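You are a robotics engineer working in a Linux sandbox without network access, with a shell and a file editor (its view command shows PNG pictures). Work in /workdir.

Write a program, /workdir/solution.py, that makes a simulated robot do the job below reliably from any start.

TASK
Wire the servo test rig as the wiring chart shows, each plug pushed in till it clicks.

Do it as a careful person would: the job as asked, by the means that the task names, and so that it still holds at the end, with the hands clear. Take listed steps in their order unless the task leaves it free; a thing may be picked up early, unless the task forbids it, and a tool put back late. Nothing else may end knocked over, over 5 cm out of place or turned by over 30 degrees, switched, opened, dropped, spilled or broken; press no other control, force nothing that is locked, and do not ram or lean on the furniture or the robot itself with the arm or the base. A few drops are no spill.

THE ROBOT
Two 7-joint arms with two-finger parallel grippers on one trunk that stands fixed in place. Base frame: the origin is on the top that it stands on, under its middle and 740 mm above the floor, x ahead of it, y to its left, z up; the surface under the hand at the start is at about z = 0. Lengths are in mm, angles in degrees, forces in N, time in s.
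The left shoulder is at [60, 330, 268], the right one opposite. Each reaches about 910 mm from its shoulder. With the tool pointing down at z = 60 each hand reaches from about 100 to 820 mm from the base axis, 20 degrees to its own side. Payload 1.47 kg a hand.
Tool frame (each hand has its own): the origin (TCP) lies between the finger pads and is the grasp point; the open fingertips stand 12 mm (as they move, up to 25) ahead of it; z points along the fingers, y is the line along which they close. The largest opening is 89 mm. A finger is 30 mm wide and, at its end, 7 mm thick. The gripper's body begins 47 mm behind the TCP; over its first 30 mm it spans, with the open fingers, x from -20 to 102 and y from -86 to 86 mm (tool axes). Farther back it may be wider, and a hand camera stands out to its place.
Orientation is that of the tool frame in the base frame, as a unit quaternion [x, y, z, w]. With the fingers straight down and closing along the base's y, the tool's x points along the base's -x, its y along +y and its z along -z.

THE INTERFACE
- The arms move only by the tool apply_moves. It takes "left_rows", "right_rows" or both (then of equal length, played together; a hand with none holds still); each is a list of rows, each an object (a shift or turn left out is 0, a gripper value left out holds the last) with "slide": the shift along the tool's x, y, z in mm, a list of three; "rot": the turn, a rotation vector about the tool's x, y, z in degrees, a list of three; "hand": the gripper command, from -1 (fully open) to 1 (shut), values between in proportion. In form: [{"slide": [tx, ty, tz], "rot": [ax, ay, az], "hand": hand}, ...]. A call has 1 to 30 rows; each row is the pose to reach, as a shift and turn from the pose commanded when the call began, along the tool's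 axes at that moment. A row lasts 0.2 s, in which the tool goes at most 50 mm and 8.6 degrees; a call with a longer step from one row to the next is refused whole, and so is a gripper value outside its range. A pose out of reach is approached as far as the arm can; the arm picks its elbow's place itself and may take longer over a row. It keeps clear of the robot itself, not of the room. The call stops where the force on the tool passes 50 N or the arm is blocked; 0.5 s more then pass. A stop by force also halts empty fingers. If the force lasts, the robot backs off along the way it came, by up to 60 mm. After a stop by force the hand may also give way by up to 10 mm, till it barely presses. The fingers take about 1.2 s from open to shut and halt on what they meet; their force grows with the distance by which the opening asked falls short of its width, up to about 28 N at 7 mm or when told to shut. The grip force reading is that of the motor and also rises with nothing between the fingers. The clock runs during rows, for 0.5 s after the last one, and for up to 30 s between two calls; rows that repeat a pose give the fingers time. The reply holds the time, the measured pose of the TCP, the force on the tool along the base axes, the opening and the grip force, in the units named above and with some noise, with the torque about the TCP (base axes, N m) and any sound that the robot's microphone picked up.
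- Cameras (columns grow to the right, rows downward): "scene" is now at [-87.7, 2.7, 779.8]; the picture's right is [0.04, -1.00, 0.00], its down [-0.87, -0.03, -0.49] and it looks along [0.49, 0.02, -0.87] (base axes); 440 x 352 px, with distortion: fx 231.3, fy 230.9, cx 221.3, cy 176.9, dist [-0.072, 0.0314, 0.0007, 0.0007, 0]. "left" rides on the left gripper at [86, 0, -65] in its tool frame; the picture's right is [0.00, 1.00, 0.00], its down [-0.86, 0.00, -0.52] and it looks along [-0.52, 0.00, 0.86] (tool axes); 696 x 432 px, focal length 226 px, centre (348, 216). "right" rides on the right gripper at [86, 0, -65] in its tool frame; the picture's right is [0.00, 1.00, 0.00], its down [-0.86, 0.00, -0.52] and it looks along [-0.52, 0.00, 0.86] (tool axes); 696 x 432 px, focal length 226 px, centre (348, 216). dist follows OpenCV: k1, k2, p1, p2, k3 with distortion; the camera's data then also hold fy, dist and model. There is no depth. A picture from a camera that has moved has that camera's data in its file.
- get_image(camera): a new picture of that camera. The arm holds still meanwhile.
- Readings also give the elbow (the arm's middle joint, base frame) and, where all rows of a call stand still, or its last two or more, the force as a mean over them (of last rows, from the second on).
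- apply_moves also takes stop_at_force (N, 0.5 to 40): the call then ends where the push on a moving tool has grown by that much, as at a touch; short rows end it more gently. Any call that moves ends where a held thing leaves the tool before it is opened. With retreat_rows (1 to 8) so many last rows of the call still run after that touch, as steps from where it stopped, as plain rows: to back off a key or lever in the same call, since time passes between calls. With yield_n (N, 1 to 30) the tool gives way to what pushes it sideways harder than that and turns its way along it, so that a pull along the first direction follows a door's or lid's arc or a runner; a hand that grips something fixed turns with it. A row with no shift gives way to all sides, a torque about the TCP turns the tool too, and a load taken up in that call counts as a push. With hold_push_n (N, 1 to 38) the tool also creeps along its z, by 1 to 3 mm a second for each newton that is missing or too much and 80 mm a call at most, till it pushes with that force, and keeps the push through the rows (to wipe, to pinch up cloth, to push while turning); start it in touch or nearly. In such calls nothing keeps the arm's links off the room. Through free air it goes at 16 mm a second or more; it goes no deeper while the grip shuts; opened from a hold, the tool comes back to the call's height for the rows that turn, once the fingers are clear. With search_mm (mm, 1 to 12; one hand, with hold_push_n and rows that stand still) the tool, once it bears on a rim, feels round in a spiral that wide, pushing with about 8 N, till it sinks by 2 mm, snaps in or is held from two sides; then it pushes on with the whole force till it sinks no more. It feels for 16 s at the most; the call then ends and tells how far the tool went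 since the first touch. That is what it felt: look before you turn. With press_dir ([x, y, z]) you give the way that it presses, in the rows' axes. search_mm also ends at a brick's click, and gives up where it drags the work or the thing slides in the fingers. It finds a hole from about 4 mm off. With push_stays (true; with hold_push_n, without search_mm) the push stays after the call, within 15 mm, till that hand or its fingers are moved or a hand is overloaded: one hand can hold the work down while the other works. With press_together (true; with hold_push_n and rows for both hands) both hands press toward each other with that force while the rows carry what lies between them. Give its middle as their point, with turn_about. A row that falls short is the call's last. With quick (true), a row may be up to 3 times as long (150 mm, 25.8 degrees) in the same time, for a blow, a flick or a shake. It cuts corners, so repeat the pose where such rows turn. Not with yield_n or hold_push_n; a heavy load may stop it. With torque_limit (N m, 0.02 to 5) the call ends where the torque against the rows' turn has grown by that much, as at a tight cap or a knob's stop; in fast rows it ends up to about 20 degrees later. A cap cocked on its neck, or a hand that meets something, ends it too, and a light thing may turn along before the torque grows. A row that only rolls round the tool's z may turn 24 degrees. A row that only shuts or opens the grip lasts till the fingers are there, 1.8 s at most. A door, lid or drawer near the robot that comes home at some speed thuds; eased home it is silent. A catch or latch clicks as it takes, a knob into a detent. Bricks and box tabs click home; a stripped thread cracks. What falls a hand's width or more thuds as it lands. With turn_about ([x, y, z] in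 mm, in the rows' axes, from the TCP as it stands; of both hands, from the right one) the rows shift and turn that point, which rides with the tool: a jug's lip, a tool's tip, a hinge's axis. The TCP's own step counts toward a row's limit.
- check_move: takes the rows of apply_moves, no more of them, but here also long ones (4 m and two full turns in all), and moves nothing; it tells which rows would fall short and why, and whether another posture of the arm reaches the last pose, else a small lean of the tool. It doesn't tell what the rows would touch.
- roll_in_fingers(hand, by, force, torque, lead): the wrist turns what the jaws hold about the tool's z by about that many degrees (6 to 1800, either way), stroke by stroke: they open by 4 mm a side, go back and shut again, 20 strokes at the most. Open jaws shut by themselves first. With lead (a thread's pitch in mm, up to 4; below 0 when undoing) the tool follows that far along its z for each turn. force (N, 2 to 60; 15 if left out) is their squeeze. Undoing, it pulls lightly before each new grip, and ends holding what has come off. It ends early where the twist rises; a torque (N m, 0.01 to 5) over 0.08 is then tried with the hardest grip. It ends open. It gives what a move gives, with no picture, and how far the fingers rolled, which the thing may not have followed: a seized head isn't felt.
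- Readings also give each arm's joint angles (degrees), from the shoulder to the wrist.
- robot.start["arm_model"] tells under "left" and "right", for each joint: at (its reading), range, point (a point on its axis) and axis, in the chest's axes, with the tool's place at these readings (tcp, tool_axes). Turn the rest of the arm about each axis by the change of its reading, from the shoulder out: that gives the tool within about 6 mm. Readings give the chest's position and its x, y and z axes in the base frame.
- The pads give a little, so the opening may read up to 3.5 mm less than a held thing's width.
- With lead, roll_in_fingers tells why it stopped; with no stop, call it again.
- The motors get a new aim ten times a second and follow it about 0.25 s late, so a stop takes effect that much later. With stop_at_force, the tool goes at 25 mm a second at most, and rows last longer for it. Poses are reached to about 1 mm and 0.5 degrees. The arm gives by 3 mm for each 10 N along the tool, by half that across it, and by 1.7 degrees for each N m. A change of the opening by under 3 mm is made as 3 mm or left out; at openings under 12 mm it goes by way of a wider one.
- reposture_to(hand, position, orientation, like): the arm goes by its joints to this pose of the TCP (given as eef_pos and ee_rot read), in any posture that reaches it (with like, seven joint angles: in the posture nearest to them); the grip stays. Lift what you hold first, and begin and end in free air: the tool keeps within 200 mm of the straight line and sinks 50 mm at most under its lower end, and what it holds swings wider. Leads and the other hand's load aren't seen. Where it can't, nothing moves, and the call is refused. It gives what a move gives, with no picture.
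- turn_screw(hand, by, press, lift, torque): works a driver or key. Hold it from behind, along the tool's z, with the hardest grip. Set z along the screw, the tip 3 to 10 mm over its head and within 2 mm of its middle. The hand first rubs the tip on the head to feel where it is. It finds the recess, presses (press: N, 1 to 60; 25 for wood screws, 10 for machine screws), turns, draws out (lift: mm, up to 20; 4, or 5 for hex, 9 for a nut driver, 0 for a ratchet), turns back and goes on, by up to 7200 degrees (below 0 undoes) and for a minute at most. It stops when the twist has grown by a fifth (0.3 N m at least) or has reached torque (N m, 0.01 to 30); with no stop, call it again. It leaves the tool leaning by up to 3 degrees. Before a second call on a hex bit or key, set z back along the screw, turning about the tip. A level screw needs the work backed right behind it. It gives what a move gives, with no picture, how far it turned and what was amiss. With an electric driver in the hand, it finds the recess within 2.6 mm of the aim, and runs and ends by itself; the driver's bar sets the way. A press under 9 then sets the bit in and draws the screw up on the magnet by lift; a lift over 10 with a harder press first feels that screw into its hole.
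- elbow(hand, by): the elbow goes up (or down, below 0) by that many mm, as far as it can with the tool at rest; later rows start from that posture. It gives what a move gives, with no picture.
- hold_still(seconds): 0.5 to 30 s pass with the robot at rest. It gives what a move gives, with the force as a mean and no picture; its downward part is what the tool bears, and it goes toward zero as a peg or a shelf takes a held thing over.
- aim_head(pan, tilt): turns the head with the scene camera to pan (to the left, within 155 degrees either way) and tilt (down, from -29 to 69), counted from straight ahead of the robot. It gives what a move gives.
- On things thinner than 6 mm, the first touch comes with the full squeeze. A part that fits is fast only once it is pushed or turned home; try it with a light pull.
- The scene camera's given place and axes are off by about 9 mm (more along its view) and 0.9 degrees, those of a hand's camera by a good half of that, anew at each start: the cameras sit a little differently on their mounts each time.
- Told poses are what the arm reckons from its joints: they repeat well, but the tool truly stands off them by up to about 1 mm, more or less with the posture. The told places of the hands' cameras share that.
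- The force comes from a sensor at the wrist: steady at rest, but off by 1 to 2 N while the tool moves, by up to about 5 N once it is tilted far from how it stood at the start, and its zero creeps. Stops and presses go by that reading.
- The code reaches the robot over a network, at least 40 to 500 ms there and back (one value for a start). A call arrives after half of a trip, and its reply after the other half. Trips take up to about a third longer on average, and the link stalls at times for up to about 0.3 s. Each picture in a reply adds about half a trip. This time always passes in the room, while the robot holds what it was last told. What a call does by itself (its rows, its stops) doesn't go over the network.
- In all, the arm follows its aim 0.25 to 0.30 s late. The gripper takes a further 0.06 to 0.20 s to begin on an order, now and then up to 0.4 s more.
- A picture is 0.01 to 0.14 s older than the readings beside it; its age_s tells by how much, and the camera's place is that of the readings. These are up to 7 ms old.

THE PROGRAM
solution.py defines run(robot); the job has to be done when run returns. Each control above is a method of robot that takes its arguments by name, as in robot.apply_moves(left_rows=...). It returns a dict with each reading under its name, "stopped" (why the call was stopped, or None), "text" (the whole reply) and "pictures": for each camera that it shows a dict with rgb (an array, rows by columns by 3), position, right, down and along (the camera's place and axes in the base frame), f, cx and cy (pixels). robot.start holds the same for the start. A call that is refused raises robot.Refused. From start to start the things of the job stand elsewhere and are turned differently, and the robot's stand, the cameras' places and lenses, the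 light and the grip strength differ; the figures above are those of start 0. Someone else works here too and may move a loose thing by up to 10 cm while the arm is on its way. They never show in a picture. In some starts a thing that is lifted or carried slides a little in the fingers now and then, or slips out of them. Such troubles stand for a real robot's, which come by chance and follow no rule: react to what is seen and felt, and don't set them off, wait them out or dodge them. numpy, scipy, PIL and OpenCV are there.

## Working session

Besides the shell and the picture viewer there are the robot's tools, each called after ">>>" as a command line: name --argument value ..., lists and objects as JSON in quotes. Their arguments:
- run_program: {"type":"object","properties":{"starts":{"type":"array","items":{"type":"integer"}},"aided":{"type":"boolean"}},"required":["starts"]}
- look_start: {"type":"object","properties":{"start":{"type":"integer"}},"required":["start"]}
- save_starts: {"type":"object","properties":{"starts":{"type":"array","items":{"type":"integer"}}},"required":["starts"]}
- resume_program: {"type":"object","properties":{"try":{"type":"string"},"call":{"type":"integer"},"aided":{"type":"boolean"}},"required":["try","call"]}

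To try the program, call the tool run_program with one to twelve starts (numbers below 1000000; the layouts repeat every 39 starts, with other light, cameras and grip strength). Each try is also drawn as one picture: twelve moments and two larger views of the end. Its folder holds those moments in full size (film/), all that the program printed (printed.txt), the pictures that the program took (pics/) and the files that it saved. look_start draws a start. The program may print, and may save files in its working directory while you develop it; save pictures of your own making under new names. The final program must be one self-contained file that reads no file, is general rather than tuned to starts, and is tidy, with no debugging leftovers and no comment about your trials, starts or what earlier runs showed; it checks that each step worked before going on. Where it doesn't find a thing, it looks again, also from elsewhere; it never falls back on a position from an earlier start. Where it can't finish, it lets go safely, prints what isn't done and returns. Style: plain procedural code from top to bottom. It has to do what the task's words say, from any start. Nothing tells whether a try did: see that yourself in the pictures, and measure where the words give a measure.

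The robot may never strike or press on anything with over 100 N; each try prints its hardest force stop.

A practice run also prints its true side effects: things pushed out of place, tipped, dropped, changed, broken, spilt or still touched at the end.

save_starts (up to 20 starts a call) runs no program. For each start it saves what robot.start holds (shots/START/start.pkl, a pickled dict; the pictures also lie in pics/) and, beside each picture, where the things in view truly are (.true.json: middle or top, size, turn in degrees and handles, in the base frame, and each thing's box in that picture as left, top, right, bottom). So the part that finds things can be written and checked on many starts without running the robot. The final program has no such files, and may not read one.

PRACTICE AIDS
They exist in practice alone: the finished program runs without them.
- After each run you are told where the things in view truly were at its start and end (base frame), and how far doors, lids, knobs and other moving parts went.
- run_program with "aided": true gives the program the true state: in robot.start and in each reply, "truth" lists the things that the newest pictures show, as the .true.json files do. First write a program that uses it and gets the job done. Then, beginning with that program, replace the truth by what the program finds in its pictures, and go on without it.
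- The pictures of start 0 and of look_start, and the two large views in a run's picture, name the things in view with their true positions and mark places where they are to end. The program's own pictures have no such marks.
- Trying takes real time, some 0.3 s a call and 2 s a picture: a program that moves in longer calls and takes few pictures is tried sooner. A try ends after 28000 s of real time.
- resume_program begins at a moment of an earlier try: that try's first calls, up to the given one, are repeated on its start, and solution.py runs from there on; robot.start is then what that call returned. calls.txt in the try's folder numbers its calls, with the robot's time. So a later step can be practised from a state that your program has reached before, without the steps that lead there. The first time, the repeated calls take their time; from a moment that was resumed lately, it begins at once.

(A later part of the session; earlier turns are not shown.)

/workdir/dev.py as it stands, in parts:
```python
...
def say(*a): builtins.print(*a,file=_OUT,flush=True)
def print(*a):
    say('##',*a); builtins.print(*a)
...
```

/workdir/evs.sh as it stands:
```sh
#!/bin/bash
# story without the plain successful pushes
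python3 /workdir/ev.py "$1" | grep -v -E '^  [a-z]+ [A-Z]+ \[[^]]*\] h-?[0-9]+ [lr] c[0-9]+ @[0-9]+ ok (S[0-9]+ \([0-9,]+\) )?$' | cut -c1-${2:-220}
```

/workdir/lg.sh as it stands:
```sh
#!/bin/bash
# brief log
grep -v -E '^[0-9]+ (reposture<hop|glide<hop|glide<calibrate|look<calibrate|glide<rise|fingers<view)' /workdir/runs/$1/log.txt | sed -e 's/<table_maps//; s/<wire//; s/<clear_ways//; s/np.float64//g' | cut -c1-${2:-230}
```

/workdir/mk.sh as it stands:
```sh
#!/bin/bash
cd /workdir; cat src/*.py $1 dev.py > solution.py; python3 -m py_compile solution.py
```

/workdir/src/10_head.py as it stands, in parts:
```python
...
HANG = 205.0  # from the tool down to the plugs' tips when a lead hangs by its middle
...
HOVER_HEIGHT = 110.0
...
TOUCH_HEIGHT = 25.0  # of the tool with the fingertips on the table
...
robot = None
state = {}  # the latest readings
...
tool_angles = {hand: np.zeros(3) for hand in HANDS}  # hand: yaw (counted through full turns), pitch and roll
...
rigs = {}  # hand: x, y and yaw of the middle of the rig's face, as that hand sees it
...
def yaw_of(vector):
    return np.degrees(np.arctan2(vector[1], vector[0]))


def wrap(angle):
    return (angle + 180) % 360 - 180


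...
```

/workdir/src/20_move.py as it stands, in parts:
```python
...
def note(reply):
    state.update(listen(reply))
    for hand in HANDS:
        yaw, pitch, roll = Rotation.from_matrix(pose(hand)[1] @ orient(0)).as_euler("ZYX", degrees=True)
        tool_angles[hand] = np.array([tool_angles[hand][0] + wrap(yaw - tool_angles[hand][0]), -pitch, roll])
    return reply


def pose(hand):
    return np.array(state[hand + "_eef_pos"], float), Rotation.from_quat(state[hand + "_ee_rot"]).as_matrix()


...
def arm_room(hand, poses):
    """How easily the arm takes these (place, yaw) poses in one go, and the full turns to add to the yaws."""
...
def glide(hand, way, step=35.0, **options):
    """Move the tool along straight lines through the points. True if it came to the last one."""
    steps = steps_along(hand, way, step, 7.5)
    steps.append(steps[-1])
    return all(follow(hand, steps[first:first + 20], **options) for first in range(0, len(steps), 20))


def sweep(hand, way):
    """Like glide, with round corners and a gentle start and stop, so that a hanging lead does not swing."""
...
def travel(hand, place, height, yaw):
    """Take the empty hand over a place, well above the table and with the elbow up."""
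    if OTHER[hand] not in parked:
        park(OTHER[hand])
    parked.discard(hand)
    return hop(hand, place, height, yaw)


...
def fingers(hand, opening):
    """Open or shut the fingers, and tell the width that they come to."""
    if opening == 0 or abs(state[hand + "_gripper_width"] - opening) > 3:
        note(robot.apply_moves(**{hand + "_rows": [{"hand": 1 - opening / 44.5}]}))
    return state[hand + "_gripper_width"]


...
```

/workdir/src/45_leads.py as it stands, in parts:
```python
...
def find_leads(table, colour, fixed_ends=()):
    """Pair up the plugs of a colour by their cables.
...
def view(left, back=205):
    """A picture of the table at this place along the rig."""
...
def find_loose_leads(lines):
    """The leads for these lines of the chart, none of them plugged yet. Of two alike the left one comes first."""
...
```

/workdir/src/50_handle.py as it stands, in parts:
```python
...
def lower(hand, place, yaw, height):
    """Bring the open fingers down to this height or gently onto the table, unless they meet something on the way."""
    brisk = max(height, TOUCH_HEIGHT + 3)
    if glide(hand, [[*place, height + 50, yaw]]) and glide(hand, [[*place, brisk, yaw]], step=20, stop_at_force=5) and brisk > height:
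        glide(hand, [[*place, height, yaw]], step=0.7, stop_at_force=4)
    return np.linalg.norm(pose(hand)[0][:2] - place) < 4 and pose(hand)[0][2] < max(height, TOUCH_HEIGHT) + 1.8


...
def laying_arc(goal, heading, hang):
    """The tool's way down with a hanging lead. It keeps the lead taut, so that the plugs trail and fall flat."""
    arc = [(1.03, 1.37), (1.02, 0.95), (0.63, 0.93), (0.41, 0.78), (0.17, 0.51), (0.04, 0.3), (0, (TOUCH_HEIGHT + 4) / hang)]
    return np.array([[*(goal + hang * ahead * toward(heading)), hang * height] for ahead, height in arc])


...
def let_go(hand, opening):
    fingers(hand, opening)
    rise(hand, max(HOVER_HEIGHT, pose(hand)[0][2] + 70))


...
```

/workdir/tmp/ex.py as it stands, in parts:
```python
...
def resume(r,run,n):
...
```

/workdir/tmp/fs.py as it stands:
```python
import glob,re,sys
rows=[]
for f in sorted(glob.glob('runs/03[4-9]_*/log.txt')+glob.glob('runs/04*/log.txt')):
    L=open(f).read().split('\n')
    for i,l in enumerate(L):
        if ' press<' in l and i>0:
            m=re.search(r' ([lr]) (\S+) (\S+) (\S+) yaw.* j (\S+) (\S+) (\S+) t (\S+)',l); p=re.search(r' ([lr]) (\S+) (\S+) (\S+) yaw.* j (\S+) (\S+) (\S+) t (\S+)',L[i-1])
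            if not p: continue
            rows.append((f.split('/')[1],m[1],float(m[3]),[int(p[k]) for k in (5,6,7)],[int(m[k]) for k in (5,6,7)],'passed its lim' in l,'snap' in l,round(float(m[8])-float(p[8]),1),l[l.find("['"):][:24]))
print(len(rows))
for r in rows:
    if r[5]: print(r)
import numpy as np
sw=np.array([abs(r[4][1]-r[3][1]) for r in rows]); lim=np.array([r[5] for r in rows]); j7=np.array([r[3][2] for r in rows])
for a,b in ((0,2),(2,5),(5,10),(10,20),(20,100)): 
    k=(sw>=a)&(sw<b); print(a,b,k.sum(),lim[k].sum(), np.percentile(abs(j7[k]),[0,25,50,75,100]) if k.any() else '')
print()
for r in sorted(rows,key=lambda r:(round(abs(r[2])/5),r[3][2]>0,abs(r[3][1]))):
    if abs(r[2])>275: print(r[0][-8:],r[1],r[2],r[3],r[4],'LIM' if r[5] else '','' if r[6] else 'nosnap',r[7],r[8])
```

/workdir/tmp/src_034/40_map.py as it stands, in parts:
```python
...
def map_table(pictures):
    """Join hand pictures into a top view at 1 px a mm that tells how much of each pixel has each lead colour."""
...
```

```bash
cd /workdir; ./evs.sh '041_*' 260 | head -90; grep -h -A3 '^elbow' runs/041_*/log.txt | grep -E '^elbow' | tr '\n' ';'; python3 - <<'E'
import re
s=open('/workdir/tmp/fs.py').read().replace("glob.glob('runs/03[4-9]_*/log.txt')+glob.glob('runs/04*/log.txt')","glob.glob('runs/04[1-9]*/log.txt')")
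open('/workdir/tmp/fs2.py','w').write(s)
E
python3 tmp/fs2.py
```

```text
== 041_start1122
S19 (5,11) 
  pinch yellow 53 right 0 [233 -88] -107 [ 246 -614] -95 @24 S26 (5,12) 
  pinch yellow 48 right 7 [179 140] -238 [ 218 -487] -258 @31 
   !#144 follow<glide<lower<pinch_at r 179.5 140.6 26.8 yaw 122 F0.5 0.1 1.1 ['stopped in row 7 (right hand): the force on the tool changed by as much as was asked'] S33 (5,11) 
  pinch yellow 41 right 11 [191 131] -204 [ 201 -492] -248 @38 HEARD#191heard: thud, thud 
   !#191 follow<sweep<move_lead<lay_out r 467.7 -515.1 346.1 yaw 112 F0.2 0.1 -0.2 ['heard: thud, thud', 'stopped in row 5 (right hand): the held thing left the tool'] S40 (4,16) S46 (4,15) 
  battery OUT [375 310] h19 l c36 @54 
  elbow 9 -16 [74.9, 474.9, 528.1] push#280[-0.3,8.9,7.5] ok S59 (3,16) S65 (3,14) 
  controller POWER [363 -31] h-41 l c29 @73 ok S77 (2,15) S83 (2,13) 
  pinch black -95 right -14 [ 258 -344] -170 [ 140 -128] -130 @88 close 1.12 [ 0.5 -3. 3. ] gapsNone,None@90 S91 (3,22) 
  elbow IN [ 322 -427] h-68 r c71 @123 
  elbow 8 17 [71.0, -479.1, 525.0] ok 
  ## All ten plugs have clicked home.
== 041_start1123
S19 (5,23) 
  pinch yellow 53 right 0 [ 235 -137] -93 [ 248 -615] -95 @24 S26 (5,22) 
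  pinch yellow 53 right 2 [160 127] -265 [ 239 -482] -270 @31 S33 (5,23) 
  battery OUT [387 254] h7 l c31 @38 
  elbow 9 -16 [77.1, 474.0, 528.1] ok 
  elbow IN [ 317 -423] h-64 r c80 @89 
  elbow 8 17 [67.9, -477.9, 526.1] ok 
  ## All ten plugs have clicked home.
== 041_start1125
S20 (5,29) 
  pinch yellow 50 right 6 [ 212 -150] -46 [ 223 -622] -80 @25 S27 (4,17) S33 (4,3) 
  pinch yellow 53 right 0 [184 103] -263 [ 247 -480] -275 @38 S40 (4,34) S46 (4,30) 
  battery OUT [328 296] h24 l c74 @51 
  elbow 9 -16 [75.1, 472.0, 529.1] ok 
  stop IN [363 224] h0 l c63 @54 ok S58 (3,34) S64 (3,30) 
  pinch red 10 left -29 [355 -2] -32 [322 66] 0 @72 gaps0.5,None@74 
  controller POWER [375  54] h-18 l c33 @75 ok S79 (2,33) S85 (2,30) 
  camera USB [ 310 -183] h-69 r c68 @93 ok S97 (1,33) S103 (1,29) 
  shoulder IN [ 307 -242] h-68 r c72 @111 ok S115 (0,0) S121 (0,0) 
  pinch yellow -73 right 0 [ 229 -581] -128 [ 247 -570] -285 @126 gapsNone,None@128 S129 (1,31) 
  elbow IN [ 318 -433] h-67 r c76 @137 
  elbow 8 17 [69.8, -476.9, 526.0] ok 
  ## All ten plugs have clicked home.
== 041_start1126
S19 (5,16) 
  pinch yellow 53 right 0 [133 -56] -81 [ 246 -615] -95 @24 S26 (5,22) 
  pinch yellow 53 right 0 [204 94] -79 [ 247 -480] -95 @31 S33 (5,24) 
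  battery OUT [384 332] h21 l c23 @41 
  elbow 9 -16 [73.9, 471.1, 530.0] ok S45 (4,24) 
  elbow IN [ 316 -425] h-68 r c77 @89 
  elbow 8 17 [68.2, -473.0, 529.0] ok 
  ## All ten plugs have clicked home.
== 041_start1127
S19 (5,19) 
  pinch yellow 53 right 0 [ 193 -172] -79 [ 248 -615] -95 @24 S26 (5,25) 
  pinch yellow 53 right 0 [194 104] -256 [ 248 -480] -275 @31 S33 (5,26) 
  battery OUT [369 306] h21 l c36 @41 
  elbow 9 -16 [78.0, 471.9, 529.0] ok S45 (4,27) 
  pinch red 10 left -29 [363 -2] -33 [322 66] 0 @53 gaps1.0,None@55 
  controller BUS [ 403 -440] h-5 r c61 @77 push#417[10.6,-0.3,4.7] ok 
  elbow IN [ 318 -430] h-67 r c76 @93 
  elbow 8 17 [71.0, -476.1, 527.0] ok 
  ## All ten plugs have clicked home.
== 041_start1129
S19 (5,3) 
  pinch yellow 48 right -7 [ 151 -152] -100 [ 219 -602] -112 @24 ELBOW#105 ELBOW#106 S26 (5,3) 
  pinch yellow 31 right 14 [219 168] -211 [ 153 -530] -220 @31 S33 (5,8) 
  battery OUT [399 319] h13 l c14 @41 
  elbow 9 -16 [77.1, 477.1, 526.0] ok S45 (4,8) 
  shoulder OUT [ 365 -550] h14 r c170 @86 
  elbow 380 -18 [-10.0, -101.9, 445.9] ok 
  elbow IN [ 314 -413] h-61 r c81 @89 
  elbow 8 17 [68.1, -473.9, 527.9] ok 
  ## All ten plugs have clicked home.
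== 041_start1151
S19 (5,17) 
  pinch yellow 53 right 0 [120 75] -113 [ 248 -565] -95 @24 S26 (5,22) 
  pinch yellow 40 right 0 [205 156] -263 [ 248 -430] -275 @31 S33 (5,19) 
  battery OUT [248 288] h33 l c147 @38 WIDTH#189:14.0 
  elbow 0 -20 [70.0, 609.9, 368.0] ok 
  stop IN [262 195] h-71 l c117 @41 
  elbow 375 20 [10.0, 121.9, 474.8] ok S45 (4,10) 
  ## All ten plugs have clicked home.
== 041_start1159
S19 (5,10) 
  pinch yellow 50 right 6 [ 247 -200] -34 [ 223 -622] -80 @24 S26 (5,9) 
  pinch yellow 53 right 0 [207 139] -100 [ 248 -480] -95 @31 
   !#150 follow<sweep<move_lead<lay_out r 458.3 -497.8 265.1 yaw -95 F0.0 0.4 0.3 ['stopped in row 6 (right hand): the held thing left the tool'] S33 (4,6) S39 (4,8) 
  stop IN [315 203] h1 l c111 @44 push#216[7.9,0.3,2.2] ok 
  battery OUT [323 296] h42 l c66 @48 
  elbow 9 -16 [77.1, 473.2, 529.0] ok S52 (3,6) S58 (3,8) 
  controller POWER [341 -35] h-50 l c44 @66 ok S70 (2,6) S76 (2,8) 
  camera USB [ 317 -190] h-68 r c62 @84 ok S88 (1,4) S94 (1,8) 
  pinch yellow -67 right 0 [ 491 -410] -269 [ 248 -480] -95 @99 close 1.16 [-5.7 1. 6. ] gapsNone,None@101 S102 (2,7) 
  pinch yellow 53 right 0 [ 270 -591] -199 [ 248 -480] -275 @107 gapsNone,None@109 S110 (2,10) 
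elbow 9 -16 [74.9, 474.9, 528.1];elbow 8 17 [71.0, -479.1, 525.0];elbow 9 -16 [77.1, 474.0, 528.1];elbow 8 17 [67.9, -477.9, 526.1];elbow 9 -16 [75.1, 472.0, 529.1];elbow 8 17 [69.8, -476.9, 526.0];elbow 9 -16 [73.9, 471.1, 530.0];elbow 8 17 [68.2, -473.0, 529.0];elbow 9 -16 [78.0, 471.9, 529.0];elbow 8 17 [71.0, -476.1, 527.0];elbow 9 -16 [77.1, 477.1, 526.0];elbow 380 -18 [-10.0, -101.9, 445.9];elbow 8 17 [68.1, -473.9, 527.9];elbow 0 -20 [70.0, 609.9, 368.0];elbow 375 20 [10.0, 121.9, 474.8];elbow 9 -16 [77.1, 473.2, 529.0];elbow 8 17 [69.9, -476.0, 526.9];83
0 2 30 0 [108.   146.   149.   152.75 161.  ]
2 5 27 0 [124.  134.  138.  143.5 154. ]
5 10 11 0 [116.  121.5 149.  152.5 154. ]
10 20 15 0 [126. 138. 139. 139. 143.]
20 100 0 0 

tart1125 l 278.3 [84, -82, -139] [98, -94, -145]   4.7 ['[10.6, 0.0, 3.1]', 'he
tart1126 l 277.6 [84, -82, -139] [100, -96, -146]   9.3 ['[10.7, 0.0, 2.9]', 'he
tart1159 l 277.7 [85, -82, -138] [97, -92, -144]   4.7 ['[9.9, -0.1, 2.7]', 'he
tart1123 l 277.5 [85, -83, -139] [99, -94, -144]   4.3 ['[12.3, 0.1, 3.8]', 'he
tart1127 l 277.9 [85, -83, -138] [100, -95, -143]   6.0 ['[9.8, -0.3, 2.8]', 'he
tart1129 l 277.6 [85, -83, -137] [99, -94, -143]   4.5 ['[10.9, 0.0, 3.1]', 'he
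tart1122 l 278.6 [89, -86, -143] [102, -96, -146]   4.4 ['[10.3, 0.0, 2.2]', 'he
tart1129 r -284.7 [81, -80, -139] [98, -94, -146]   5.1 ['[11.8, -0.1, 3.1]', 'h
tart1123 r -284.8 [82, -81, -139] [97, -93, -144]   4.8 ['[12.7, 0.0, 3.1]', 'he
tart1125 r -284.9 [82, -81, -139] [97, -93, -145]   6.4 ['[11.5, -0.3, 3.0]', 'h
tart1126 r -285.5 [81, -81, -140] [99, -95, -147]   5.7 ['[13.8, -0.1, 4.1]', 'h
tart1122 r -283.9 [82, -82, -138] [97, -94, -144]   4.7 ['[12.4, -0.1, 2.3]', 'h
tart1127 r -285.4 [83, -82, -139] [98, -94, -145]   5.0 ['[13.3, -0.3, 3.4]', 'h
tart1159 r -284.8 [82, -82, -139] [98, -94, -145]   5.1 ['[11.7, -0.2, 3.0]', 'h
tart1122 l 287.5 [84, -82, -138] [85, -82, -140]  nosnap 12.4 ['[-0.3, 8.9, 7.5]']
tart1151 l 327.5 [83, -86, -126] [90, -87, -127]   5.6 ['[8.8, -0.3, 2.0]', 'he
```

View /workdir/runs/041_start1159/film.png

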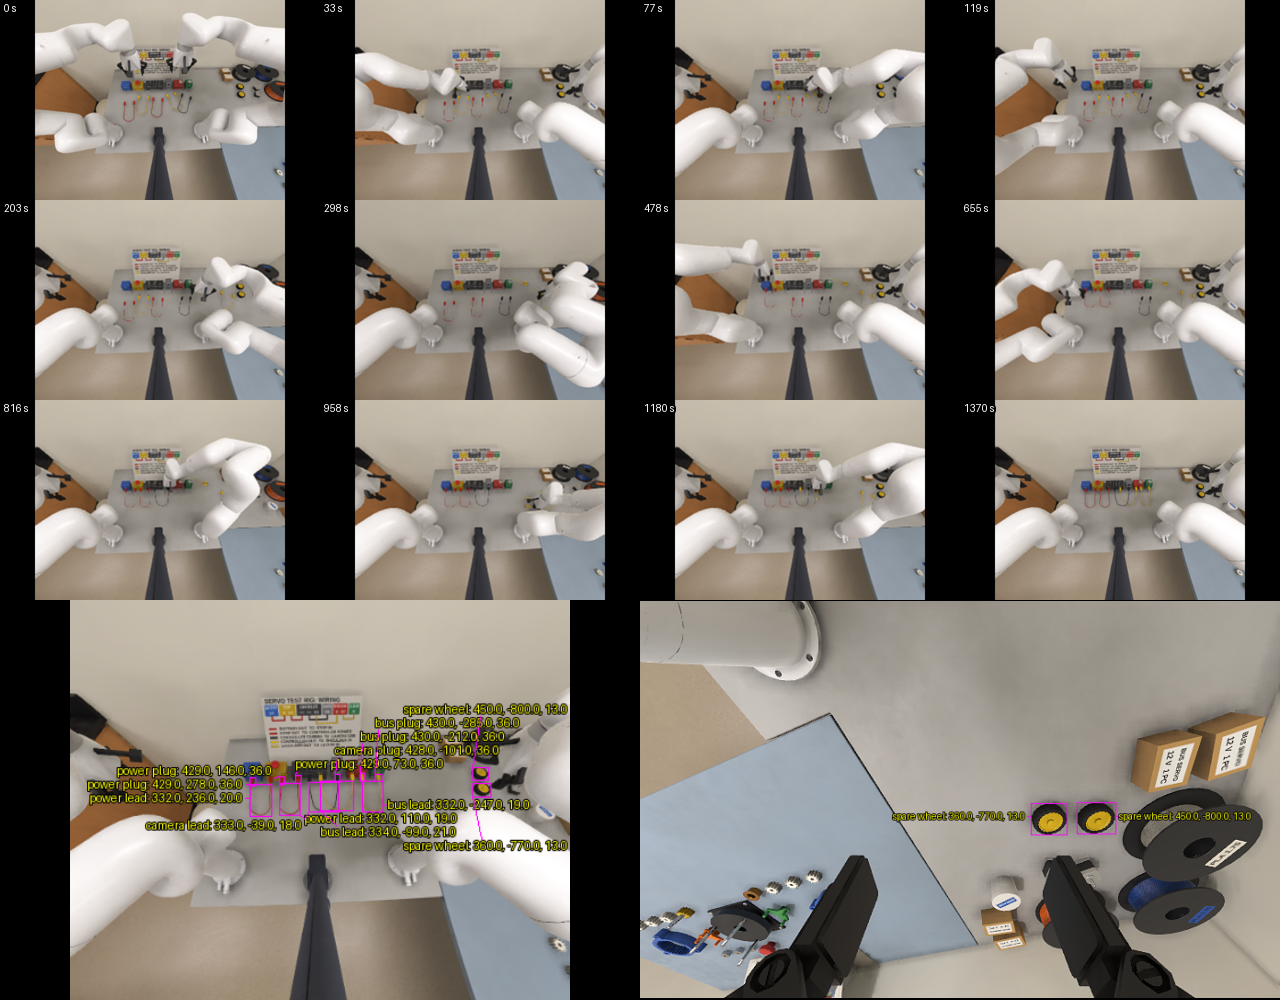

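```bash
cd /workdir && ./lg.sh 041_start1159 200 | grep -E "^(14[0-9]|15[0-2]|21[0-9]|22[0-2]) "; echo; ./lg.sh 041_start1122 200 | grep -E "^(18[3-9]|19[0-3]|27[2-9]|28[0-7]) "; cat tmp/cr.py
```

```text
141 look<pinch_at<pinch<move_lead PIC 32 right
142 follow<glide<lower<pinch_at r 206.5 139.0 72.2 yaw -99 F 0.0 0.3 0.1 w 13.9 0.1 j 70 3 -7 t 254.1  
143 follow<glide<lower<pinch_at r 207.2 139.5 27.6 yaw -100 F -0.1 0.3 0.3 w 13.9 0.1 j 70 3 -5 t 256.8  
144 follow<glide<lower<pinch_at r 207.1 139.8 25.7 yaw -99 F 0.3 0.1 0.8 w 13.9 0.2 j 69 3 -6 t 259.3  ['stopped in row 8 (right hand): the force on the tool changed by as much as was asked']
145 fingers<pinch_at<pinch<move_lead r 207.1 139.7 25.5 yaw -99 F -0.1 0.2 0.3 w 3.5 28.0 j 69 3 -6 t 260.9  
146 follow<glide<move_lead<lay_out r 206.6 140.2 185.7 yaw -99 F -0.2 0.3 -0.1 w 3.2 28.0 j 68 5 -7 t 265.7  
147 follow<glide<move_lead<lay_out r 207.5 139.3 280.2 yaw -99 F -0.5 0.2 -0.4 w 3.2 27.3 j 66 6 -8 t 269.1  
148 follow<sweep<move_lead<lay_out r 302.5 -235.9 282.0 yaw -97 F 0.0 0.1 -0.2 w 2.3 27.9 j 48 -19 -46 t 275.9  
149 follow<sweep<move_lead<lay_out r 458.2 -498.1 279.3 yaw -95 F -0.3 0.3 -0.2 w 0.9 28.1 j 63 -68 -80 t 282.6  
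150 follow<sweep<move_lead<lay_out r 458.3 -497.8 265.1 yaw -95 F 0.0 0.4 0.3 w 0.0 21.7 j 63 -70 -79 t 284.5  ['stopped in row 6 (right hand): the held thing left the tool']
151 fingers<let_go<move_lead<lay_out r 458.3 -497.8 265.1 yaw -95 F 0.0 0.1 0.2 w 20.0 0.1 j 63 -70 -79 t 285.8  
152 follow<glide<rise<let_go r 458.5 -497.4 335.6 yaw -95 F 0.0 0.1 0.0 w 20.0 0.0 j 63 -65 -82 t 287.2  
210 fingers<grasp<plug_in<first_end l 310.2 203.2 30.5 yaw 2 F -0.5 -0.3 0.5 w 16.8 28.0 j 43 -18 -144 t 403.8  
211 follow<glide<carry<plug_in l 386.4 194.0 84.8 yaw 0 F -0.4 0.0 -0.3 w 16.8 28.0 j 43 -21 -154 t 406.4  
212 follow<glide<push_in<plug_in l 391.7 195.2 62.1 yaw 0 pitch 4.8 F -0.4 0.0 -0.4 w 16.8 27.5 j 43 -21 -151 t 407.8  
214 look<push_in<plug_in<first_end PIC 46 left
215 follow<glide<push_in<plug_in l 408.7 194.6 56.7 yaw 0 pitch 4.8 F -0.6 -0.1 -0.2 w 16.8 27.5 j 43 -21 -154 t 411.1  
216 press<push_in<plug_in<first_end l 422.3 194.0 59.0 yaw 0 pitch 1.0 F 3.7 -0.3 -2.7 w 16.8 27.6 j 41 -21 -161 t 417.5  ['[7.9, 0.3, 2.2]', 'sank']
217 follow<glide<push_in<plug_in l 397.8 193.7 59.2 yaw 0 pitch 0.7 F -0.2 -0.1 -0.5 w 16.8 27.9 j 42 -20 -158 t 419.1  
218 follow<glide<push_in<plug_in l 394.4 195.1 64.5 yaw 0 pitch 1.3 F -0.2 -0.3 -0.2 w 16.8 27.8 j 42 -20 -156 t 420.3  
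220 look<push_in<plug_in<first_end PIC 47 left
221 follow<glide<push_in<plug_in l 409.8 194.7 58.6 yaw 0 F 0.0 0.1 -0.5 w 16.8 27.6 j 41 -20 -158 t 423.5  
222 press<push_in<plug_in<first_end l 425.4 194.0 60.5 yaw 0 pitch -3.1 F -2.0 0.3 0.2 w 16.8 27.9 j 40 -20 -165 t 427.8  ['[9.4, 0.6, 1.9]', 'heard: snap', 'sank']

183 follow<glide<lower<pinch_at r 190.2 130.6 28.5 yaw 155 F 0.3 0.1 1.2 w 13.7 0.0 j 74 0 99 t 299.9  
184 follow<glide<lower<pinch_at r 190.7 130.5 26.6 yaw 155 F 0.6 -0.3 1.1 w 13.7 0.1 j 74 0 98 t 302.0  ['stopped in row 8 (right hand): the force on the tool changed by as much as was asked']
185 fingers<pinch_at<pinch<move_lead r 189.8 130.5 26.2 yaw 155 F 0.1 0.1 -0.3 w 3.6 27.8 j 74 0 98 t 303.5  
186 follow<glide<move_lead<lay_out r 189.3 130.4 183.6 yaw 155 F 0.4 0.1 -1.0 w 3.1 28.1 j 73 2 98 t 308.1  
187 follow<glide<move_lead<lay_out r 189.7 130.9 340.1 yaw 155 F 0.3 -0.2 -0.6 w 3.1 28.3 j 71 3 99 t 312.8  
188 follow<glide<move_lead<lay_out r 189.7 130.9 356.0 yaw 155 F 0.6 0.3 -0.7 w 2.7 28.0 j 71 3 98 t 314.0  
189 follow<sweep<move_lead<lay_out r 303.7 -242.9 356.1 yaw 133 F 0.0 0.1 -0.9 w 2.3 27.8 j 50 -18 83 t 320.7  
190 follow<sweep<move_lead<lay_out r 467.4 -515.4 354.9 yaw 112 F 0.2 0.0 -0.2 w 0.8 28.1 j 65 -70 65 t 327.4  
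191 follow<sweep<move_lead<lay_out r 467.7 -515.1 346.1 yaw 112 F 0.2 0.1 -0.2 w 0.0 22.8 j 65 -70 66 t 328.8  ['heard: thud, thud', 'stopped in row 5 (right hand): the held thing left the tool']
192 fingers<let_go<move_lead<lay_out r 467.7 -515.2 346.1 yaw 112 F 0.1 -0.2 0.0 w 19.9 0.0 j 65 -70 66 t 330.3  
193 follow<glide<rise<let_go r 467.5 -514.8 416.2 yaw 112 F 0.0 0.2 -0.3 w 19.9 0.1 j 70 -73 62 t 331.6  
272 follow<glide<lower<grasp l 371.3 307.7 30.5 yaw 18 F 0.1 0.5 -0.1 w 27.9 0.0 j 16 -12 -156 t 471.8  
273 fingers<grasp<plug_in<second_end l 371.2 307.8 30.4 yaw 18 F 0.2 0.6 -0.2 w 16.8 28.0 j 16 -12 -156 t 473.2  
274 follow<glide<carry<plug_in l 385.9 279.2 85.4 yaw 0 F 0.2 0.6 -0.6 w 16.8 27.5 j 44 -37 -161 t 476.5  
275 carry<plug_in<second_end l 386.0 279.1 85.4 yaw 0 F 0.3 0.5 -0.5 w 16.8 28.0 j 76 -71 -140 t 478.0  
276 follow<glide<push_in<plug_in l 392.4 278.1 61.9 yaw 0 pitch 4.8 F 0.3 0.4 -0.3 w 16.8 27.5 j 78 -75 -136 t 479.2  
278 look<push_in<plug_in<second_end PIC 56 left
279 follow<glide<push_in<plug_in l 407.4 279.5 56.0 yaw 0 pitch 5.3 F 0.3 0.3 -0.5 w 16.8 27.6 j 84 -82 -138 t 482.0  
280 press<push_in<plug_in<second_end l 414.3 287.5 64.1 yaw 0 pitch 3.2 F -8.1 1.4 -2.6 w 16.8 27.8 j 85 -82 -140 t 494.4  ['[-0.3, 8.9, 7.5]']
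281 follow<glide<push_in<plug_in l 397.4 287.1 67.4 yaw 0 pitch 4.1 F 0.3 0.4 -0.6 w 16.8 27.4 j 77 -75 -138 t 495.9  
282 follow<glide<push_in<plug_in l 393.4 278.5 64.1 yaw 0 pitch 0.8 F 0.2 0.6 -0.5 w 16.8 27.9 j 82 -78 -141 t 497.0  
284 look<push_in<plug_in<second_end PIC 57 left
285 follow<glide<push_in<plug_in l 409.7 279.1 58.7 yaw 0 pitch 0.9 F 0.2 0.5 -0.5 w 16.8 27.9 j 89 -86 -143 t 499.7  
286 press<push_in<plug_in<second_end l 426.2 278.6 61.2 yaw 0 pitch -4.2 F -1.0 0.9 0.3 w 16.8 27.9 j 102 -96 -146 t 504.1  ['[10.3, 0.0, 2.2]', 'heard: snap', 'sank']
287 fingers<let_go<plug_in<second_end l 426.2 278.6 61.2 yaw 0 pitch -4.2 F 0.1 0.7 -0.2 w 27.9 0.1 j 102 -96 -146 t 505.4  
import glob,re,numpy as np
out=[]
for f in sorted(glob.glob('/workdir/runs/03[4789]*/log.txt')):
    cur=None
    for l in open(f):
        m=re.match(r'(\d+) (\S+) ([lr]) (\S+) (\S+) (\S+) yaw.* w (\S+) (\S+) j.* t (\S+)',l)
        if not m: continue
        if m[2].startswith('fingers<pinch_at<pinch<move') and float(m[7])<6: cur=[f.split('/')[-2],m[1],m[3],float(m[6]),float(m[9]),[float(m[7])],float(m[8])]
        elif cur and m[2].startswith('fingers<let_go'):
            out.append(cur[:4]+[round(float(m[9])-cur[4])]+cur[5:]); cur=None
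        elif cur: cur[5].append(float(m[7]))
out=[o for o in out if len(o[5])>3]
print(len(out)); e=np.array([o[5][-1] for o in out]); print(np.histogram(e,[0,.5,1,1.5,2,2.5,3,3.5,5]))
for o in sorted(out,key=lambda o:o[5][-1])[:14]: print(*o)
print(np.mean([o[4] for o in out]))
```

```bash
cd /workdir && cat > tmp/cr2.py <<'E'
import glob,re,numpy as np
out=[]
for f in sorted(glob.glob('/workdir/runs/03[4789]*/log.txt')+glob.glob('/workdir/runs/04*/log.txt')):
    cur=None
    for l in open(f):
        if l.startswith('pinch '): pl=l.split()[1:5]
        m=re.match(r'(\d+) (\S+) ([lr]) (\S+) (\S+) (\S+) yaw (\S+).* w (\S+) (\S+) j.* t (\S+)',l)
        if not m: continue
        if m[2].startswith('fingers<pinch_at<pinch<move') and float(m[8])<6: cur=[f.split('/')[-2][:3]+'_'+f.split('/')[-2][-4:],pl[0],pl[3],m[3],round(float(m[4])),round(float(m[5])),float(m[6]),int(m[7]),float(m[10]),[float(m[8])]]
        elif cur and m[2].startswith('fingers<let_go'):
            out.append(cur[:8]+[round(float(m[10])-cur[8])]+cur[9:]); cur=None
        elif cur: cur[9].append(float(m[8]))
out=[o for o in out if len(o[9])>3]
e=np.array([o[9][-1] for o in out]); print(len(out),np.histogram(e,[0,.5,1,1.5,2,2.5,3,3.5,5])[0])
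for o in sorted(out,key=lambda o:o[9][-1])[:22]: print(*o)
print()
for o in sorted(out,key=lambda o:o[9][-1])[-12:]: print(*o)
for name,k in (('yellow',[o[1]=='yellow' for o in out]),('red',[o[1]=='red' for o in out]),('black',[o[1]=='black' for o in out]),('y>50',[o[5]>50 for o in out]),('y<50',[o[5]<=50 for o in out]),('off>5',[abs(int(o[2]))>5 for o in out]),('off<=5',[abs(int(o[2]))<=5 for o in out])):
    k=np.array(k); print(name,k.sum(),e[k].mean().round(2),(e[k]<2.5).mean().round(2))
E
python3 tmp/cr2.py
cat > ex11.py <<'E'
def run(r):
    resume(r,'041_start1159',0)
    leads=find_loose_leads(range(5))
    lead=leads[3]; hand='right'
    for depth in (0,3,0,3,1.5,5,0,1.5,3,5):
        cable=lead['cable']; i=len(cable)//2
        yaw=yaw_of(cable[i+2]-cable[i-2]); yaw=wrap(yaw)
        if yaw>0: yaw-=180
        yaw+=arm_room(hand,[(cable[i],yaw)])[1]
        travel(hand,cable[i],HOVER_HEIGHT,yaw); fingers(hand,14)
        lower(hand,cable[i],yaw,TOUCH_HEIGHT-2.5)
        p=pose(hand)[0]
        if depth: note(robot.apply_moves(right_rows=[{'slide':[0,0,depth]}]*3))
        F=state['right_wrist_force']; z=pose(hand)[0][2]
        w=[fingers(hand,0)]
        glide(hand,[[*p[:2],280,yaw]],step=8); w.append(state['right_gripper_width'])
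        for k in range(5):
            note(robot.hold_still(seconds=8)); w.append(state['right_gripper_width'])
            if w[-1]<2: break
        say('RES',depth,np.round(p,1),z,F,w)
        apex=np.array([240,150.]); arc=laying_arc(apex,-5,HANG)
        arc[:,0]=np.minimum(arc[:,0],425)
        sweep(hand,[[*q,yaw] for q in arc]); let_go(hand,20)
        t=map_table([view(100-rigs['right'][1]),view(-10)])
        c=[l for l in find_leads(t,'yellow') if abs(l['cable'].mean(0)[1]-150)<100]
        if not c: say('RES lost'); break
        lead=c[0]
E
grep -n "RES\|^1[0-2][0-9] " runs/041_start1159/log.txt | cut -c1-120 | sed -n '1,30p' | grep -E "let_go|rise"
```

```text
133 [ 5  3  2  3 13 27 51 29]
039_1105 yellow 3 r 187 142 24.3 101 22 [3.7, 3.1, 2.8, 1.9, 0.0]
040_1146 black 9 r 239 -390 25.1 14 21 [3.7, 3.1, 3.1, 2.8, 1.9, 0.0]
041_1122 yellow 11 r 190 130 26.2 155 27 [3.6, 3.1, 3.1, 2.7, 2.3, 0.8, 0.0]
041_1159 yellow 0 r 207 140 25.5 -99 25 [3.5, 3.2, 3.2, 2.3, 0.9, 0.0]
041_1125 yellow 0 r 229 -581 25.3 -128 30 [3.7, 3.3, 3.3, 3.0, 0.7, 0.4]
034_1053 red 0 r 203 189 25.1 136 27 [3.5, 3.1, 2.8, 2.4, 2.1, 2.1, 0.7]
041_1125 yellow 6 r 212 -149 25.2 -46 24 [3.7, 3.3, 3.3, 2.2, 0.7]
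038_1153 yellow 0 r 170 18 25.2 -92 22 [3.6, 3.1, 3.1, 2.3, 0.8]
040_1118 yellow 0 r 217 -117 25.2 -84 23 [3.6, 3.2, 2.8, 2.4, 1.2]
038_1135 yellow -11 l 255 171 25.0 -156 25 [3.6, 3.2, 2.8, 2.8, 2.0, 1.3]
039_1108 yellow 3 r 222 -106 25.3 -86 23 [3.5, 3.2, 3.2, 2.6, 1.6]
037_1095 yellow 0 r 235 -85 25.2 -89 24 [3.7, 3.3, 3.3, 2.2, 1.9]
040_1119 yellow 0 r 238 -162 25.2 -92 22 [3.5, 3.2, 3.2, 2.4, 1.9]
034_1089 yellow 2 r 221 145 25.3 -94 29 [3.6, 3.3, 3.3, 2.6, 2.3, 2.0]
038_1135 yellow 0 r 136 -65 25.3 -73 22 [3.6, 3.2, 2.8, 2.4, 2.0]
040_1120 yellow 0 r 206 139 25.8 -103 30 [3.6, 3.2, 3.2, 2.8, 2.4, 2.0]
041_1126 yellow 0 r 205 95 25.3 -78 23 [3.6, 3.2, 3.2, 2.8, 2.0]
040_1116 yellow 1 r 237 198 25.4 99 24 [3.6, 3.1, 3.1, 2.3, 2.1]
040_1117 yellow -1 r 173 -141 25.2 -92 24 [3.6, 3.1, 3.1, 2.7, 2.1]
034_1076 yellow 2 r 229 -178 25.7 -79 24 [3.6, 3.1, 3.1, 2.9, 2.3]
034_1089 yellow 0 r 208 -40 25.0 -145 29 [3.6, 3.6, 3.3, 3.3, 2.6, 2.3]
039_1109 yellow 0 r 167 22 24.8 -112 23 [3.4, 3.0, 3.0, 2.7, 2.3]

039_1107 yellow -11 r 222 -208 25.0 -150 26 [3.7, 3.7, 3.7, 3.7, 3.7, 3.7]
039_1107 yellow 0 r 169 -531 24.9 -66 23 [3.7, 3.7, 3.7, 3.7, 3.7]
039_1107 yellow 0 r 171 -533 25.3 -64 23 [3.7, 3.7, 3.7, 3.7, 3.7]
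039_1107 yellow 0 r 170 -531 25.1 -64 23 [3.7, 3.7, 3.7, 3.7, 3.7]
039_1107 yellow 0 r 170 -532 25.1 -65 23 [3.7, 3.7, 3.7, 3.7, 3.7]
039_1107 yellow 0 r 171 -531 25.1 -64 23 [3.7, 3.7, 3.7, 3.7, 3.7]
039_1107 yellow 0 r 170 -531 25.1 -64 23 [3.7, 3.7, 3.7, 3.7, 3.7]
039_1107 yellow 0 r 170 -531 24.7 -62 23 [3.7, 3.7, 3.7, 3.7, 3.7]
039_1107 yellow 0 r 170 -530 25.0 -66 23 [3.7, 3.7, 3.7, 3.7, 3.7]
039_1107 yellow 0 r 171 -533 25.0 -64 23 [3.7, 3.7, 3.7, 3.7, 3.7]
039_1107 yellow 0 r 170 -532 24.9 -63 23 [3.7, 3.7, 3.7, 3.7, 3.7]
040_1146 yellow -11 r 218 -210 25.4 -144 25 [3.7, 3.7, 3.7, 3.7, 3.1, 3.7]
yellow 118 2.87 0.19
red 9 2.83 0.22
black 6 2.78 0.17
y>50 46 2.72 0.22
y<50 87 2.93 0.18
off>5 22 2.73 0.18
off<=5 111 2.89 0.2
85:106 fingers<let_go<move_lead<lay_out r 223.1 -620.7 28.9 yaw -80 F 0.0 0.2 0.2 w 20.3 0.1 j 29 -95 -140 t 180.7  
86:107 follow<glide<rise<let_go r 222.9 -620.7 109.5 yaw -80 F 0.0 0.2 -0.1 w 20.3 0.0 j -2 -61 -134 t 182.3  
87:108 follow<glide<rise<hop r 223.2 -621.1 189.6 yaw -80 F 0.0 0.1 -0.1 w 20.3 0.0 j -6 -50 -134 t 183.9  
```

```bash
cd /workdir && cp solution.py tmp/sol_041.py && cat exr.py ex11.py > tmp/ex.py && ./mk.sh tmp/ex.py
```

```text
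(no output)
```

>>> resume_program --try "041_start1159" --call 108

```text
start 1159: the program ran to its end; ended at 1287 s after 352 calls; force stops 0; side effects: none; picture: runs/042_start1159/film.png
truly, at the start (base frame, mm): power lead middle [242.0, 10.0, 3.0]; power plug middle [345.0, 37.0, 7.0], turned -97.0 degrees; power plug middle [335.0, -42.0, 7.0], turned -97.0 degrees; bus lead middle [267.0, 134.0, 3.0]; bus plug middle [371.0, 163.0, 7.0], turned -97.0 degrees; bus plug middle [362.0, 83.0, 7.0], turned -97.0 degrees; camera lead middle [268.0, -216.0, 4.0]; camera plug middle [376.0, -220.0, 8.0], turned -110.0 degrees; camera plug middle [342.0, -291.0, 7.0], turned -115.0 degrees; power lead middle [214.0, 237.0, 3.0]; power plug middle [311.0, 283.0, 7.0], turned -87.0 degrees; power plug middle [315.0, 203.0, 7.0], turned -87.0 degrees; bus lead middle [288.0, -156.0, 4.0]; bus plug middle [375.0, -86.0, 7.0], turned -70.0 degrees; bus plug middle [391.0, -159.0, 7.0], turned -69.0 degrees; wiring chart middle [625.0, 0.0, 133.0], turned -90.0 degrees
truly, at the end (base frame, mm): power lead middle [242.0, 10.0, 3.0]; power plug middle [345.0, 37.0, 7.0], turned -97.0 degrees; power plug middle [335.0, -42.0, 7.0], turned -97.0 degrees; bus lead middle [294.0, 147.0, 3.0]; bus plug middle [394.0, 169.0, 7.0], turned -117.0 degrees; bus plug middle [389.0, 95.0, 7.0], turned -92.0 degrees; camera lead middle [247.0, -224.0, 3.0]; camera plug middle [343.0, -215.0, 7.0], turned -112.0 degrees; camera plug middle [339.0, -289.0, 7.0], turned -107.0 degrees; power lead middle [212.0, 241.0, 3.0]; power plug middle [311.0, 283.0, 7.0], turned -87.0 degrees; power plug middle [313.0, 205.0, 7.0], turned -92.0 degrees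; bus lead middle [278.0, -610.0, 3.0]; bus plug middle [392.0, -598.0, 7.0], turned -106.0 degrees; bus plug middle [352.0, -694.0, 7.0], turned -112.0 degrees; wiring chart middle [625.0, 0.0, 133.0], turned -90.0 degrees
```

```bash
cd /workdir && d=$(ls -d runs/* | tail -1); echo $d; grep -E "RES|Error" $d/log.txt
```

```text
runs/042_start1159
RES 0 [207.4 140.6  25.7] 25.7 [-0.4, 0.2, 0.7] [3.5, 3.2, 2.9, 2.3, 1.2]
RES 3 [245.2 151.2  25.8] 25.8 [-1.4, -2.9, 6.3] [3.5, 3.2, 3.2, 2.9, 2.0, 2.0, 2.0]
RES 0 [235.8 151.3  25.6] 25.6 [0.5, -0.1, 0.6] [3.5, 3.2, 3.2, 2.9, 2.9, 2.3, 1.2]
RES 3 [238.2 151.3  25.5] 25.4 [-1.0, -3.0, 5.7] [3.5, 3.5, 3.5, 3.5, 3.5, 3.5, 3.5]
RES 1.5 [238.3 153.8  25.8] 25.7 [0.0, -0.5, 2.2] [3.5, 3.5, 3.5, 3.5, 3.5, 3.5, 3.5]
RES 5 [241.6 157.4  25.6] 25.5 [-1.9, -5.1, 10.6] [2.9, 2.9, 2.9, 2.9, 2.9, 2.9, 2.9]
RES 0 [238.4 152.   25.6] 25.6 [0.2, 0.5, 0.4] [2.9, 2.9, 2.9, 2.9, 2.9, 2.9, 2.9]
RES 1.5 [236.8 148.4  25.8] 25.8 [0.1, -0.2, 2.9] [3.5, 3.5, 3.5, 3.5, 3.5, 3.5, 3.5]
RES 3 [238.9 155.8  25.9] 25.8 [-0.5, -2.0, 6.7] [2.9, 2.9, 2.9, 2.9, 2.9, 2.9, 2.9]
RES 5 [239.1 150.3  25.7] 25.6 [-1.4, -4.8, 11.2] [3.5, 3.5, 3.5, 3.5, 3.5, 3.5, 3.5]
```

```bash
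cd /workdir && cat > ex12.py <<'E'
def run(r):
    import os
    resume(r,'041_start1159',0)
    todo=open('/workdir/tmp/todo.txt').read().split(); open('/workdir/tmp/todo.txt','w').write(' '.join(todo[1:]))
    depth=float(todo[0]); hand='right'; yaw=tool_angles[hand][0]
    p=pose(hand)[0]
    glide(hand, [[*p[:2], 22.5, yaw]], step=0.7, stop_at_force=4)
    p=pose(hand)[0]
    if depth: note(robot.apply_moves(right_rows=[{'slide':[0,0,depth]}]*3))
    F=state['right_wrist_force']; M=state['right_moment']; z=pose(hand)[0][2]; ang=tool_angles[hand].round(1)
    w=[fingers(hand,0)]
    glide(hand,[[*p[:2],280,yaw]],step=8); w.append(state['right_gripper_width'])
    for k in range(8):
        note(robot.hold_still(seconds=8)); w.append(state['right_gripper_width'])
        if w[-1]<1: break
    say('RES',depth,np.round(p,1),z,ang,F,M,w)
    builtins_print('RES',depth,np.round(p,1),z,ang,F,M,w)
import builtins as _b; builtins_print=_b.print
E
echo "0 2 4 6 0 2 4 6" > tmp/todo.txt; cat exr.py ex12.py > tmp/ex.py && ./mk.sh tmp/ex.py
```

```text
(no output)
```

>>> resume_program --try "041_start1159" --call 143

```text
start 1159: the program ran to its end; ended at 286 s after 6 calls; force stops 0; side effects: none; picture: runs/043_start1159/film.png
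truly, at the start (base frame, mm): power lead middle [242.0, 10.0, 3.0]; power plug middle [345.0, 37.0, 7.0], turned -97.0 degrees; power plug middle [335.0, -42.0, 7.0], turned -97.0 degrees; bus lead middle [267.0, 134.0, 3.0]; bus plug middle [371.0, 163.0, 7.0], turned -97.0 degrees; bus plug middle [362.0, 83.0, 7.0], turned -97.0 degrees; camera lead middle [268.0, -216.0, 4.0]; camera plug middle [376.0, -220.0, 8.0], turned -110.0 degrees; camera plug middle [342.0, -291.0, 7.0], turned -115.0 degrees; power lead middle [214.0, 237.0, 3.0]; power plug middle [311.0, 283.0, 7.0], turned -87.0 degrees; power plug middle [315.0, 203.0, 7.0], turned -87.0 degrees; bus lead middle [288.0, -156.0, 4.0]; bus plug middle [375.0, -86.0, 7.0], turned -70.0 degrees; bus plug middle [391.0, -159.0, 7.0], turned -69.0 degrees; wiring chart middle [625.0, 0.0, 133.0], turned -90.0 degrees
truly, at the end (base frame, mm): power lead middle [242.0, 10.0, 3.0]; power plug middle [345.0, 37.0, 7.0], turned -97.0 degrees; power plug middle [335.0, -42.0, 7.0], turned -97.0 degrees; bus lead middle [345.0, 79.0, 10.0]; bus plug middle [270.0, 141.0, 7.0], turned -106.0 degrees; bus plug middle [236.0, 97.0, 7.0], turned -115.0 degrees; camera lead middle [247.0, -224.0, 3.0]; camera plug middle [343.0, -215.0, 7.0], turned -112.0 degrees; camera plug middle [339.0, -289.0, 7.0], turned -107.0 degrees; power lead middle [214.0, 237.0, 3.0]; power plug middle [311.0, 283.0, 7.0], turned -87.0 degrees; power plug middle [315.0, 203.0, 7.0], turned -87.0 degrees; bus lead middle [278.0, -610.0, 3.0]; bus plug middle [392.0, -598.0, 7.0], turned -106.0 degrees; bus plug middle [352.0, -694.0, 7.0], turned -112.0 degrees
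RES 0.0 [207.2 139.6  25.8] 25.8 [-1.002e+02 -1.000e-01  4.000e-01] [0.0, 0.5, 0.8] [-0.03, -0.01, 0.0] [3.5, 3.2, 2.0, 0.0]
```

>>> resume_program --try "041_start1159" --call 143

```text
start 1159: the program ran to its end; ended at 345 s after 13 calls; force stops 0; side effects: rig lead1 is still touched; picture: runs/044_start1159/film.png
truly, at the start (base frame, mm): power lead middle [242.0, 10.0, 3.0]; power plug middle [345.0, 37.0, 7.0], turned -97.0 degrees; power plug middle [335.0, -42.0, 7.0], turned -97.0 degrees; bus lead middle [267.0, 134.0, 3.0]; bus plug middle [371.0, 163.0, 7.0], turned -97.0 degrees; bus plug middle [362.0, 83.0, 7.0], turned -97.0 degrees; camera lead middle [268.0, -216.0, 4.0]; camera plug middle [376.0, -220.0, 8.0], turned -110.0 degrees; camera plug middle [342.0, -291.0, 7.0], turned -115.0 degrees; power lead middle [214.0, 237.0, 3.0]; power plug middle [311.0, 283.0, 7.0], turned -87.0 degrees; power plug middle [315.0, 203.0, 7.0], turned -87.0 degrees; bus lead middle [288.0, -156.0, 4.0]; bus plug middle [375.0, -86.0, 7.0], turned -70.0 degrees; bus plug middle [391.0, -159.0, 7.0], turned -69.0 degrees; wiring chart middle [625.0, 0.0, 133.0], turned -90.0 degrees
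truly, at the end (base frame, mm): power lead middle [242.0, 10.0, 3.0]; power plug middle [345.0, 37.0, 7.0], turned -97.0 degrees; power plug middle [335.0, -42.0, 7.0], turned -97.0 degrees; bus lead middle [208.0, 140.0, 195.0]; bus plug middle [214.0, 174.0, 93.0], turned -100.0 degrees; bus plug middle [201.0, 104.0, 95.0], turned -100.0 degrees; camera lead middle [247.0, -224.0, 3.0]; camera plug middle [343.0, -215.0, 7.0], turned -112.0 degrees; camera plug middle [339.0, -289.0, 7.0], turned -107.0 degrees; power lead middle [214.0, 237.0, 3.0]; power plug middle [311.0, 283.0, 7.0], turned -87.0 degrees; power plug middle [315.0, 203.0, 7.0], turned -87.0 degrees; bus lead middle [278.0, -610.0, 3.0]; bus plug middle [392.0, -598.0, 7.0], turned -106.0 degrees
RES 2.0 [207.4 139.6  25.7] 25.7 [-100.1   -0.     0. ] [-0.6, -1.6, 4.4] [-0.08, -0.01, -0.01] [3.5, 3.5, 3.5, 3.5, 3.5, 3.5, 3.5, 3.5, 3.5, 3.5]
```

>>> resume_program --try "041_start1159" --call 143

```text
start 1159: the program ran to its end; ended at 340 s after 13 calls; force stops 0; side effects: rig lead1 is still touched; picture: runs/045_start1159/film.png
truly, at the start (base frame, mm): power lead middle [242.0, 10.0, 3.0]; power plug middle [345.0, 37.0, 7.0], turned -97.0 degrees; power plug middle [335.0, -42.0, 7.0], turned -97.0 degrees; bus lead middle [267.0, 134.0, 3.0]; bus plug middle [371.0, 163.0, 7.0], turned -97.0 degrees; bus plug middle [362.0, 83.0, 7.0], turned -97.0 degrees; camera lead middle [268.0, -216.0, 4.0]; camera plug middle [376.0, -220.0, 8.0], turned -110.0 degrees; camera plug middle [342.0, -291.0, 7.0], turned -115.0 degrees; power lead middle [214.0, 237.0, 3.0]; power plug middle [311.0, 283.0, 7.0], turned -87.0 degrees; power plug middle [315.0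, 203.0, 7.0], turned -87.0 degrees; bus lead middle [288.0, -156.0, 4.0]; bus plug middle [375.0, -86.0, 7.0], turned -70.0 degrees; bus plug middle [391.0, -159.0, 7.0], turned -69.0 degrees; wiring chart middle [625.0, 0.0, 133.0], turned -90.0 degrees
truly, at the end (base frame, mm): power lead middle [242.0, 10.0, 3.0]; power plug middle [345.0, 37.0, 7.0], turned -97.0 degrees; power plug middle [335.0, -42.0, 7.0], turned -97.0 degrees; bus lead middle [209.0, 142.0, 199.0]; bus plug middle [216.0, 183.0, 101.0], turned -100.0 degrees; bus plug middle [202.0, 103.0, 95.0], turned -100.0 degrees; camera lead middle [247.0, -224.0, 3.0]; camera plug middle [343.0, -215.0, 7.0], turned -112.0 degrees; camera plug middle [339.0, -289.0, 7.0], turned -107.0 degrees; power lead middle [214.0, 238.0, 3.0]; power plug middle [311.0, 283.0, 7.0], turned -87.0 degrees; power plug middle [315.0, 203.0, 7.0], turned -87.0 degrees; bus plug middle [392.0, -598.0, 7.0], turned -106.0 degrees
RES 4.0 [207.4 139.6  25.7] 25.6 [-100.1   -0.     0. ] [-1.4, -4.2, 9.1] [-0.11, 0.01, -0.02] [3.5, 3.5, 3.5, 3.2, 3.2, 3.2, 3.2, 2.9, 2.9, 2.3]
```

>>> resume_program --try "041_start1159" --call 143

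```text
start 1159: the program ran to its end; ended at 345 s after 13 calls; force stops 0; side effects: rig lead1 is still touched; picture: runs/046_start1159/film.png
truly, at the start (base frame, mm): power lead middle [242.0, 10.0, 3.0]; power plug middle [345.0, 37.0, 7.0], turned -97.0 degrees; power plug middle [335.0, -42.0, 7.0], turned -97.0 degrees; bus lead middle [267.0, 134.0, 3.0]; bus plug middle [371.0, 163.0, 7.0], turned -97.0 degrees; bus plug middle [362.0, 83.0, 7.0], turned -97.0 degrees; camera lead middle [268.0, -216.0, 4.0]; camera plug middle [376.0, -220.0, 8.0], turned -110.0 degrees; camera plug middle [342.0, -291.0, 7.0], turned -115.0 degrees; power lead middle [214.0, 237.0, 3.0]; power plug middle [311.0, 283.0, 7.0], turned -87.0 degrees; power plug middle [315.0, 203.0, 7.0], turned -87.0 degrees; bus lead middle [288.0, -156.0, 4.0]; bus plug middle [375.0, -86.0, 7.0], turned -70.0 degrees; bus plug middle [391.0, -159.0, 7.0], turned -69.0 degrees; wiring chart middle [625.0, 0.0, 133.0], turned -90.0 degrees
truly, at the end (base frame, mm): power lead middle [242.0, 10.0, 3.0]; power plug middle [345.0, 37.0, 7.0], turned -97.0 degrees; power plug middle [335.0, -42.0, 7.0], turned -97.0 degrees; bus lead middle [209.0, 141.0, 200.0]; bus plug middle [217.0, 182.0, 102.0], turned -101.0 degrees; bus plug middle [201.0, 102.0, 96.0], turned -100.0 degrees; camera lead middle [247.0, -224.0, 3.0]; camera plug middle [343.0, -215.0, 7.0], turned -112.0 degrees; camera plug middle [339.0, -289.0, 7.0], turned -107.0 degrees; power lead middle [214.0, 237.0, 3.0]; power plug middle [311.0, 283.0, 7.0], turned -87.0 degrees; power plug middle [315.0, 203.0, 7.0], turned -87.0 degrees; bus plug middle [392.0, -598.0, 7.0], turned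 -106.0 degrees
RES 6.0 [207.4 139.6  25.7] 25.6 [-100.1   -0.     0. ] [-2.0, -6.4, 13.3] [-0.15, 0.03, -0.01] [4.1, 3.5, 3.5, 3.5, 3.5, 3.5, 3.5, 3.5, 3.5, 3.5]
```

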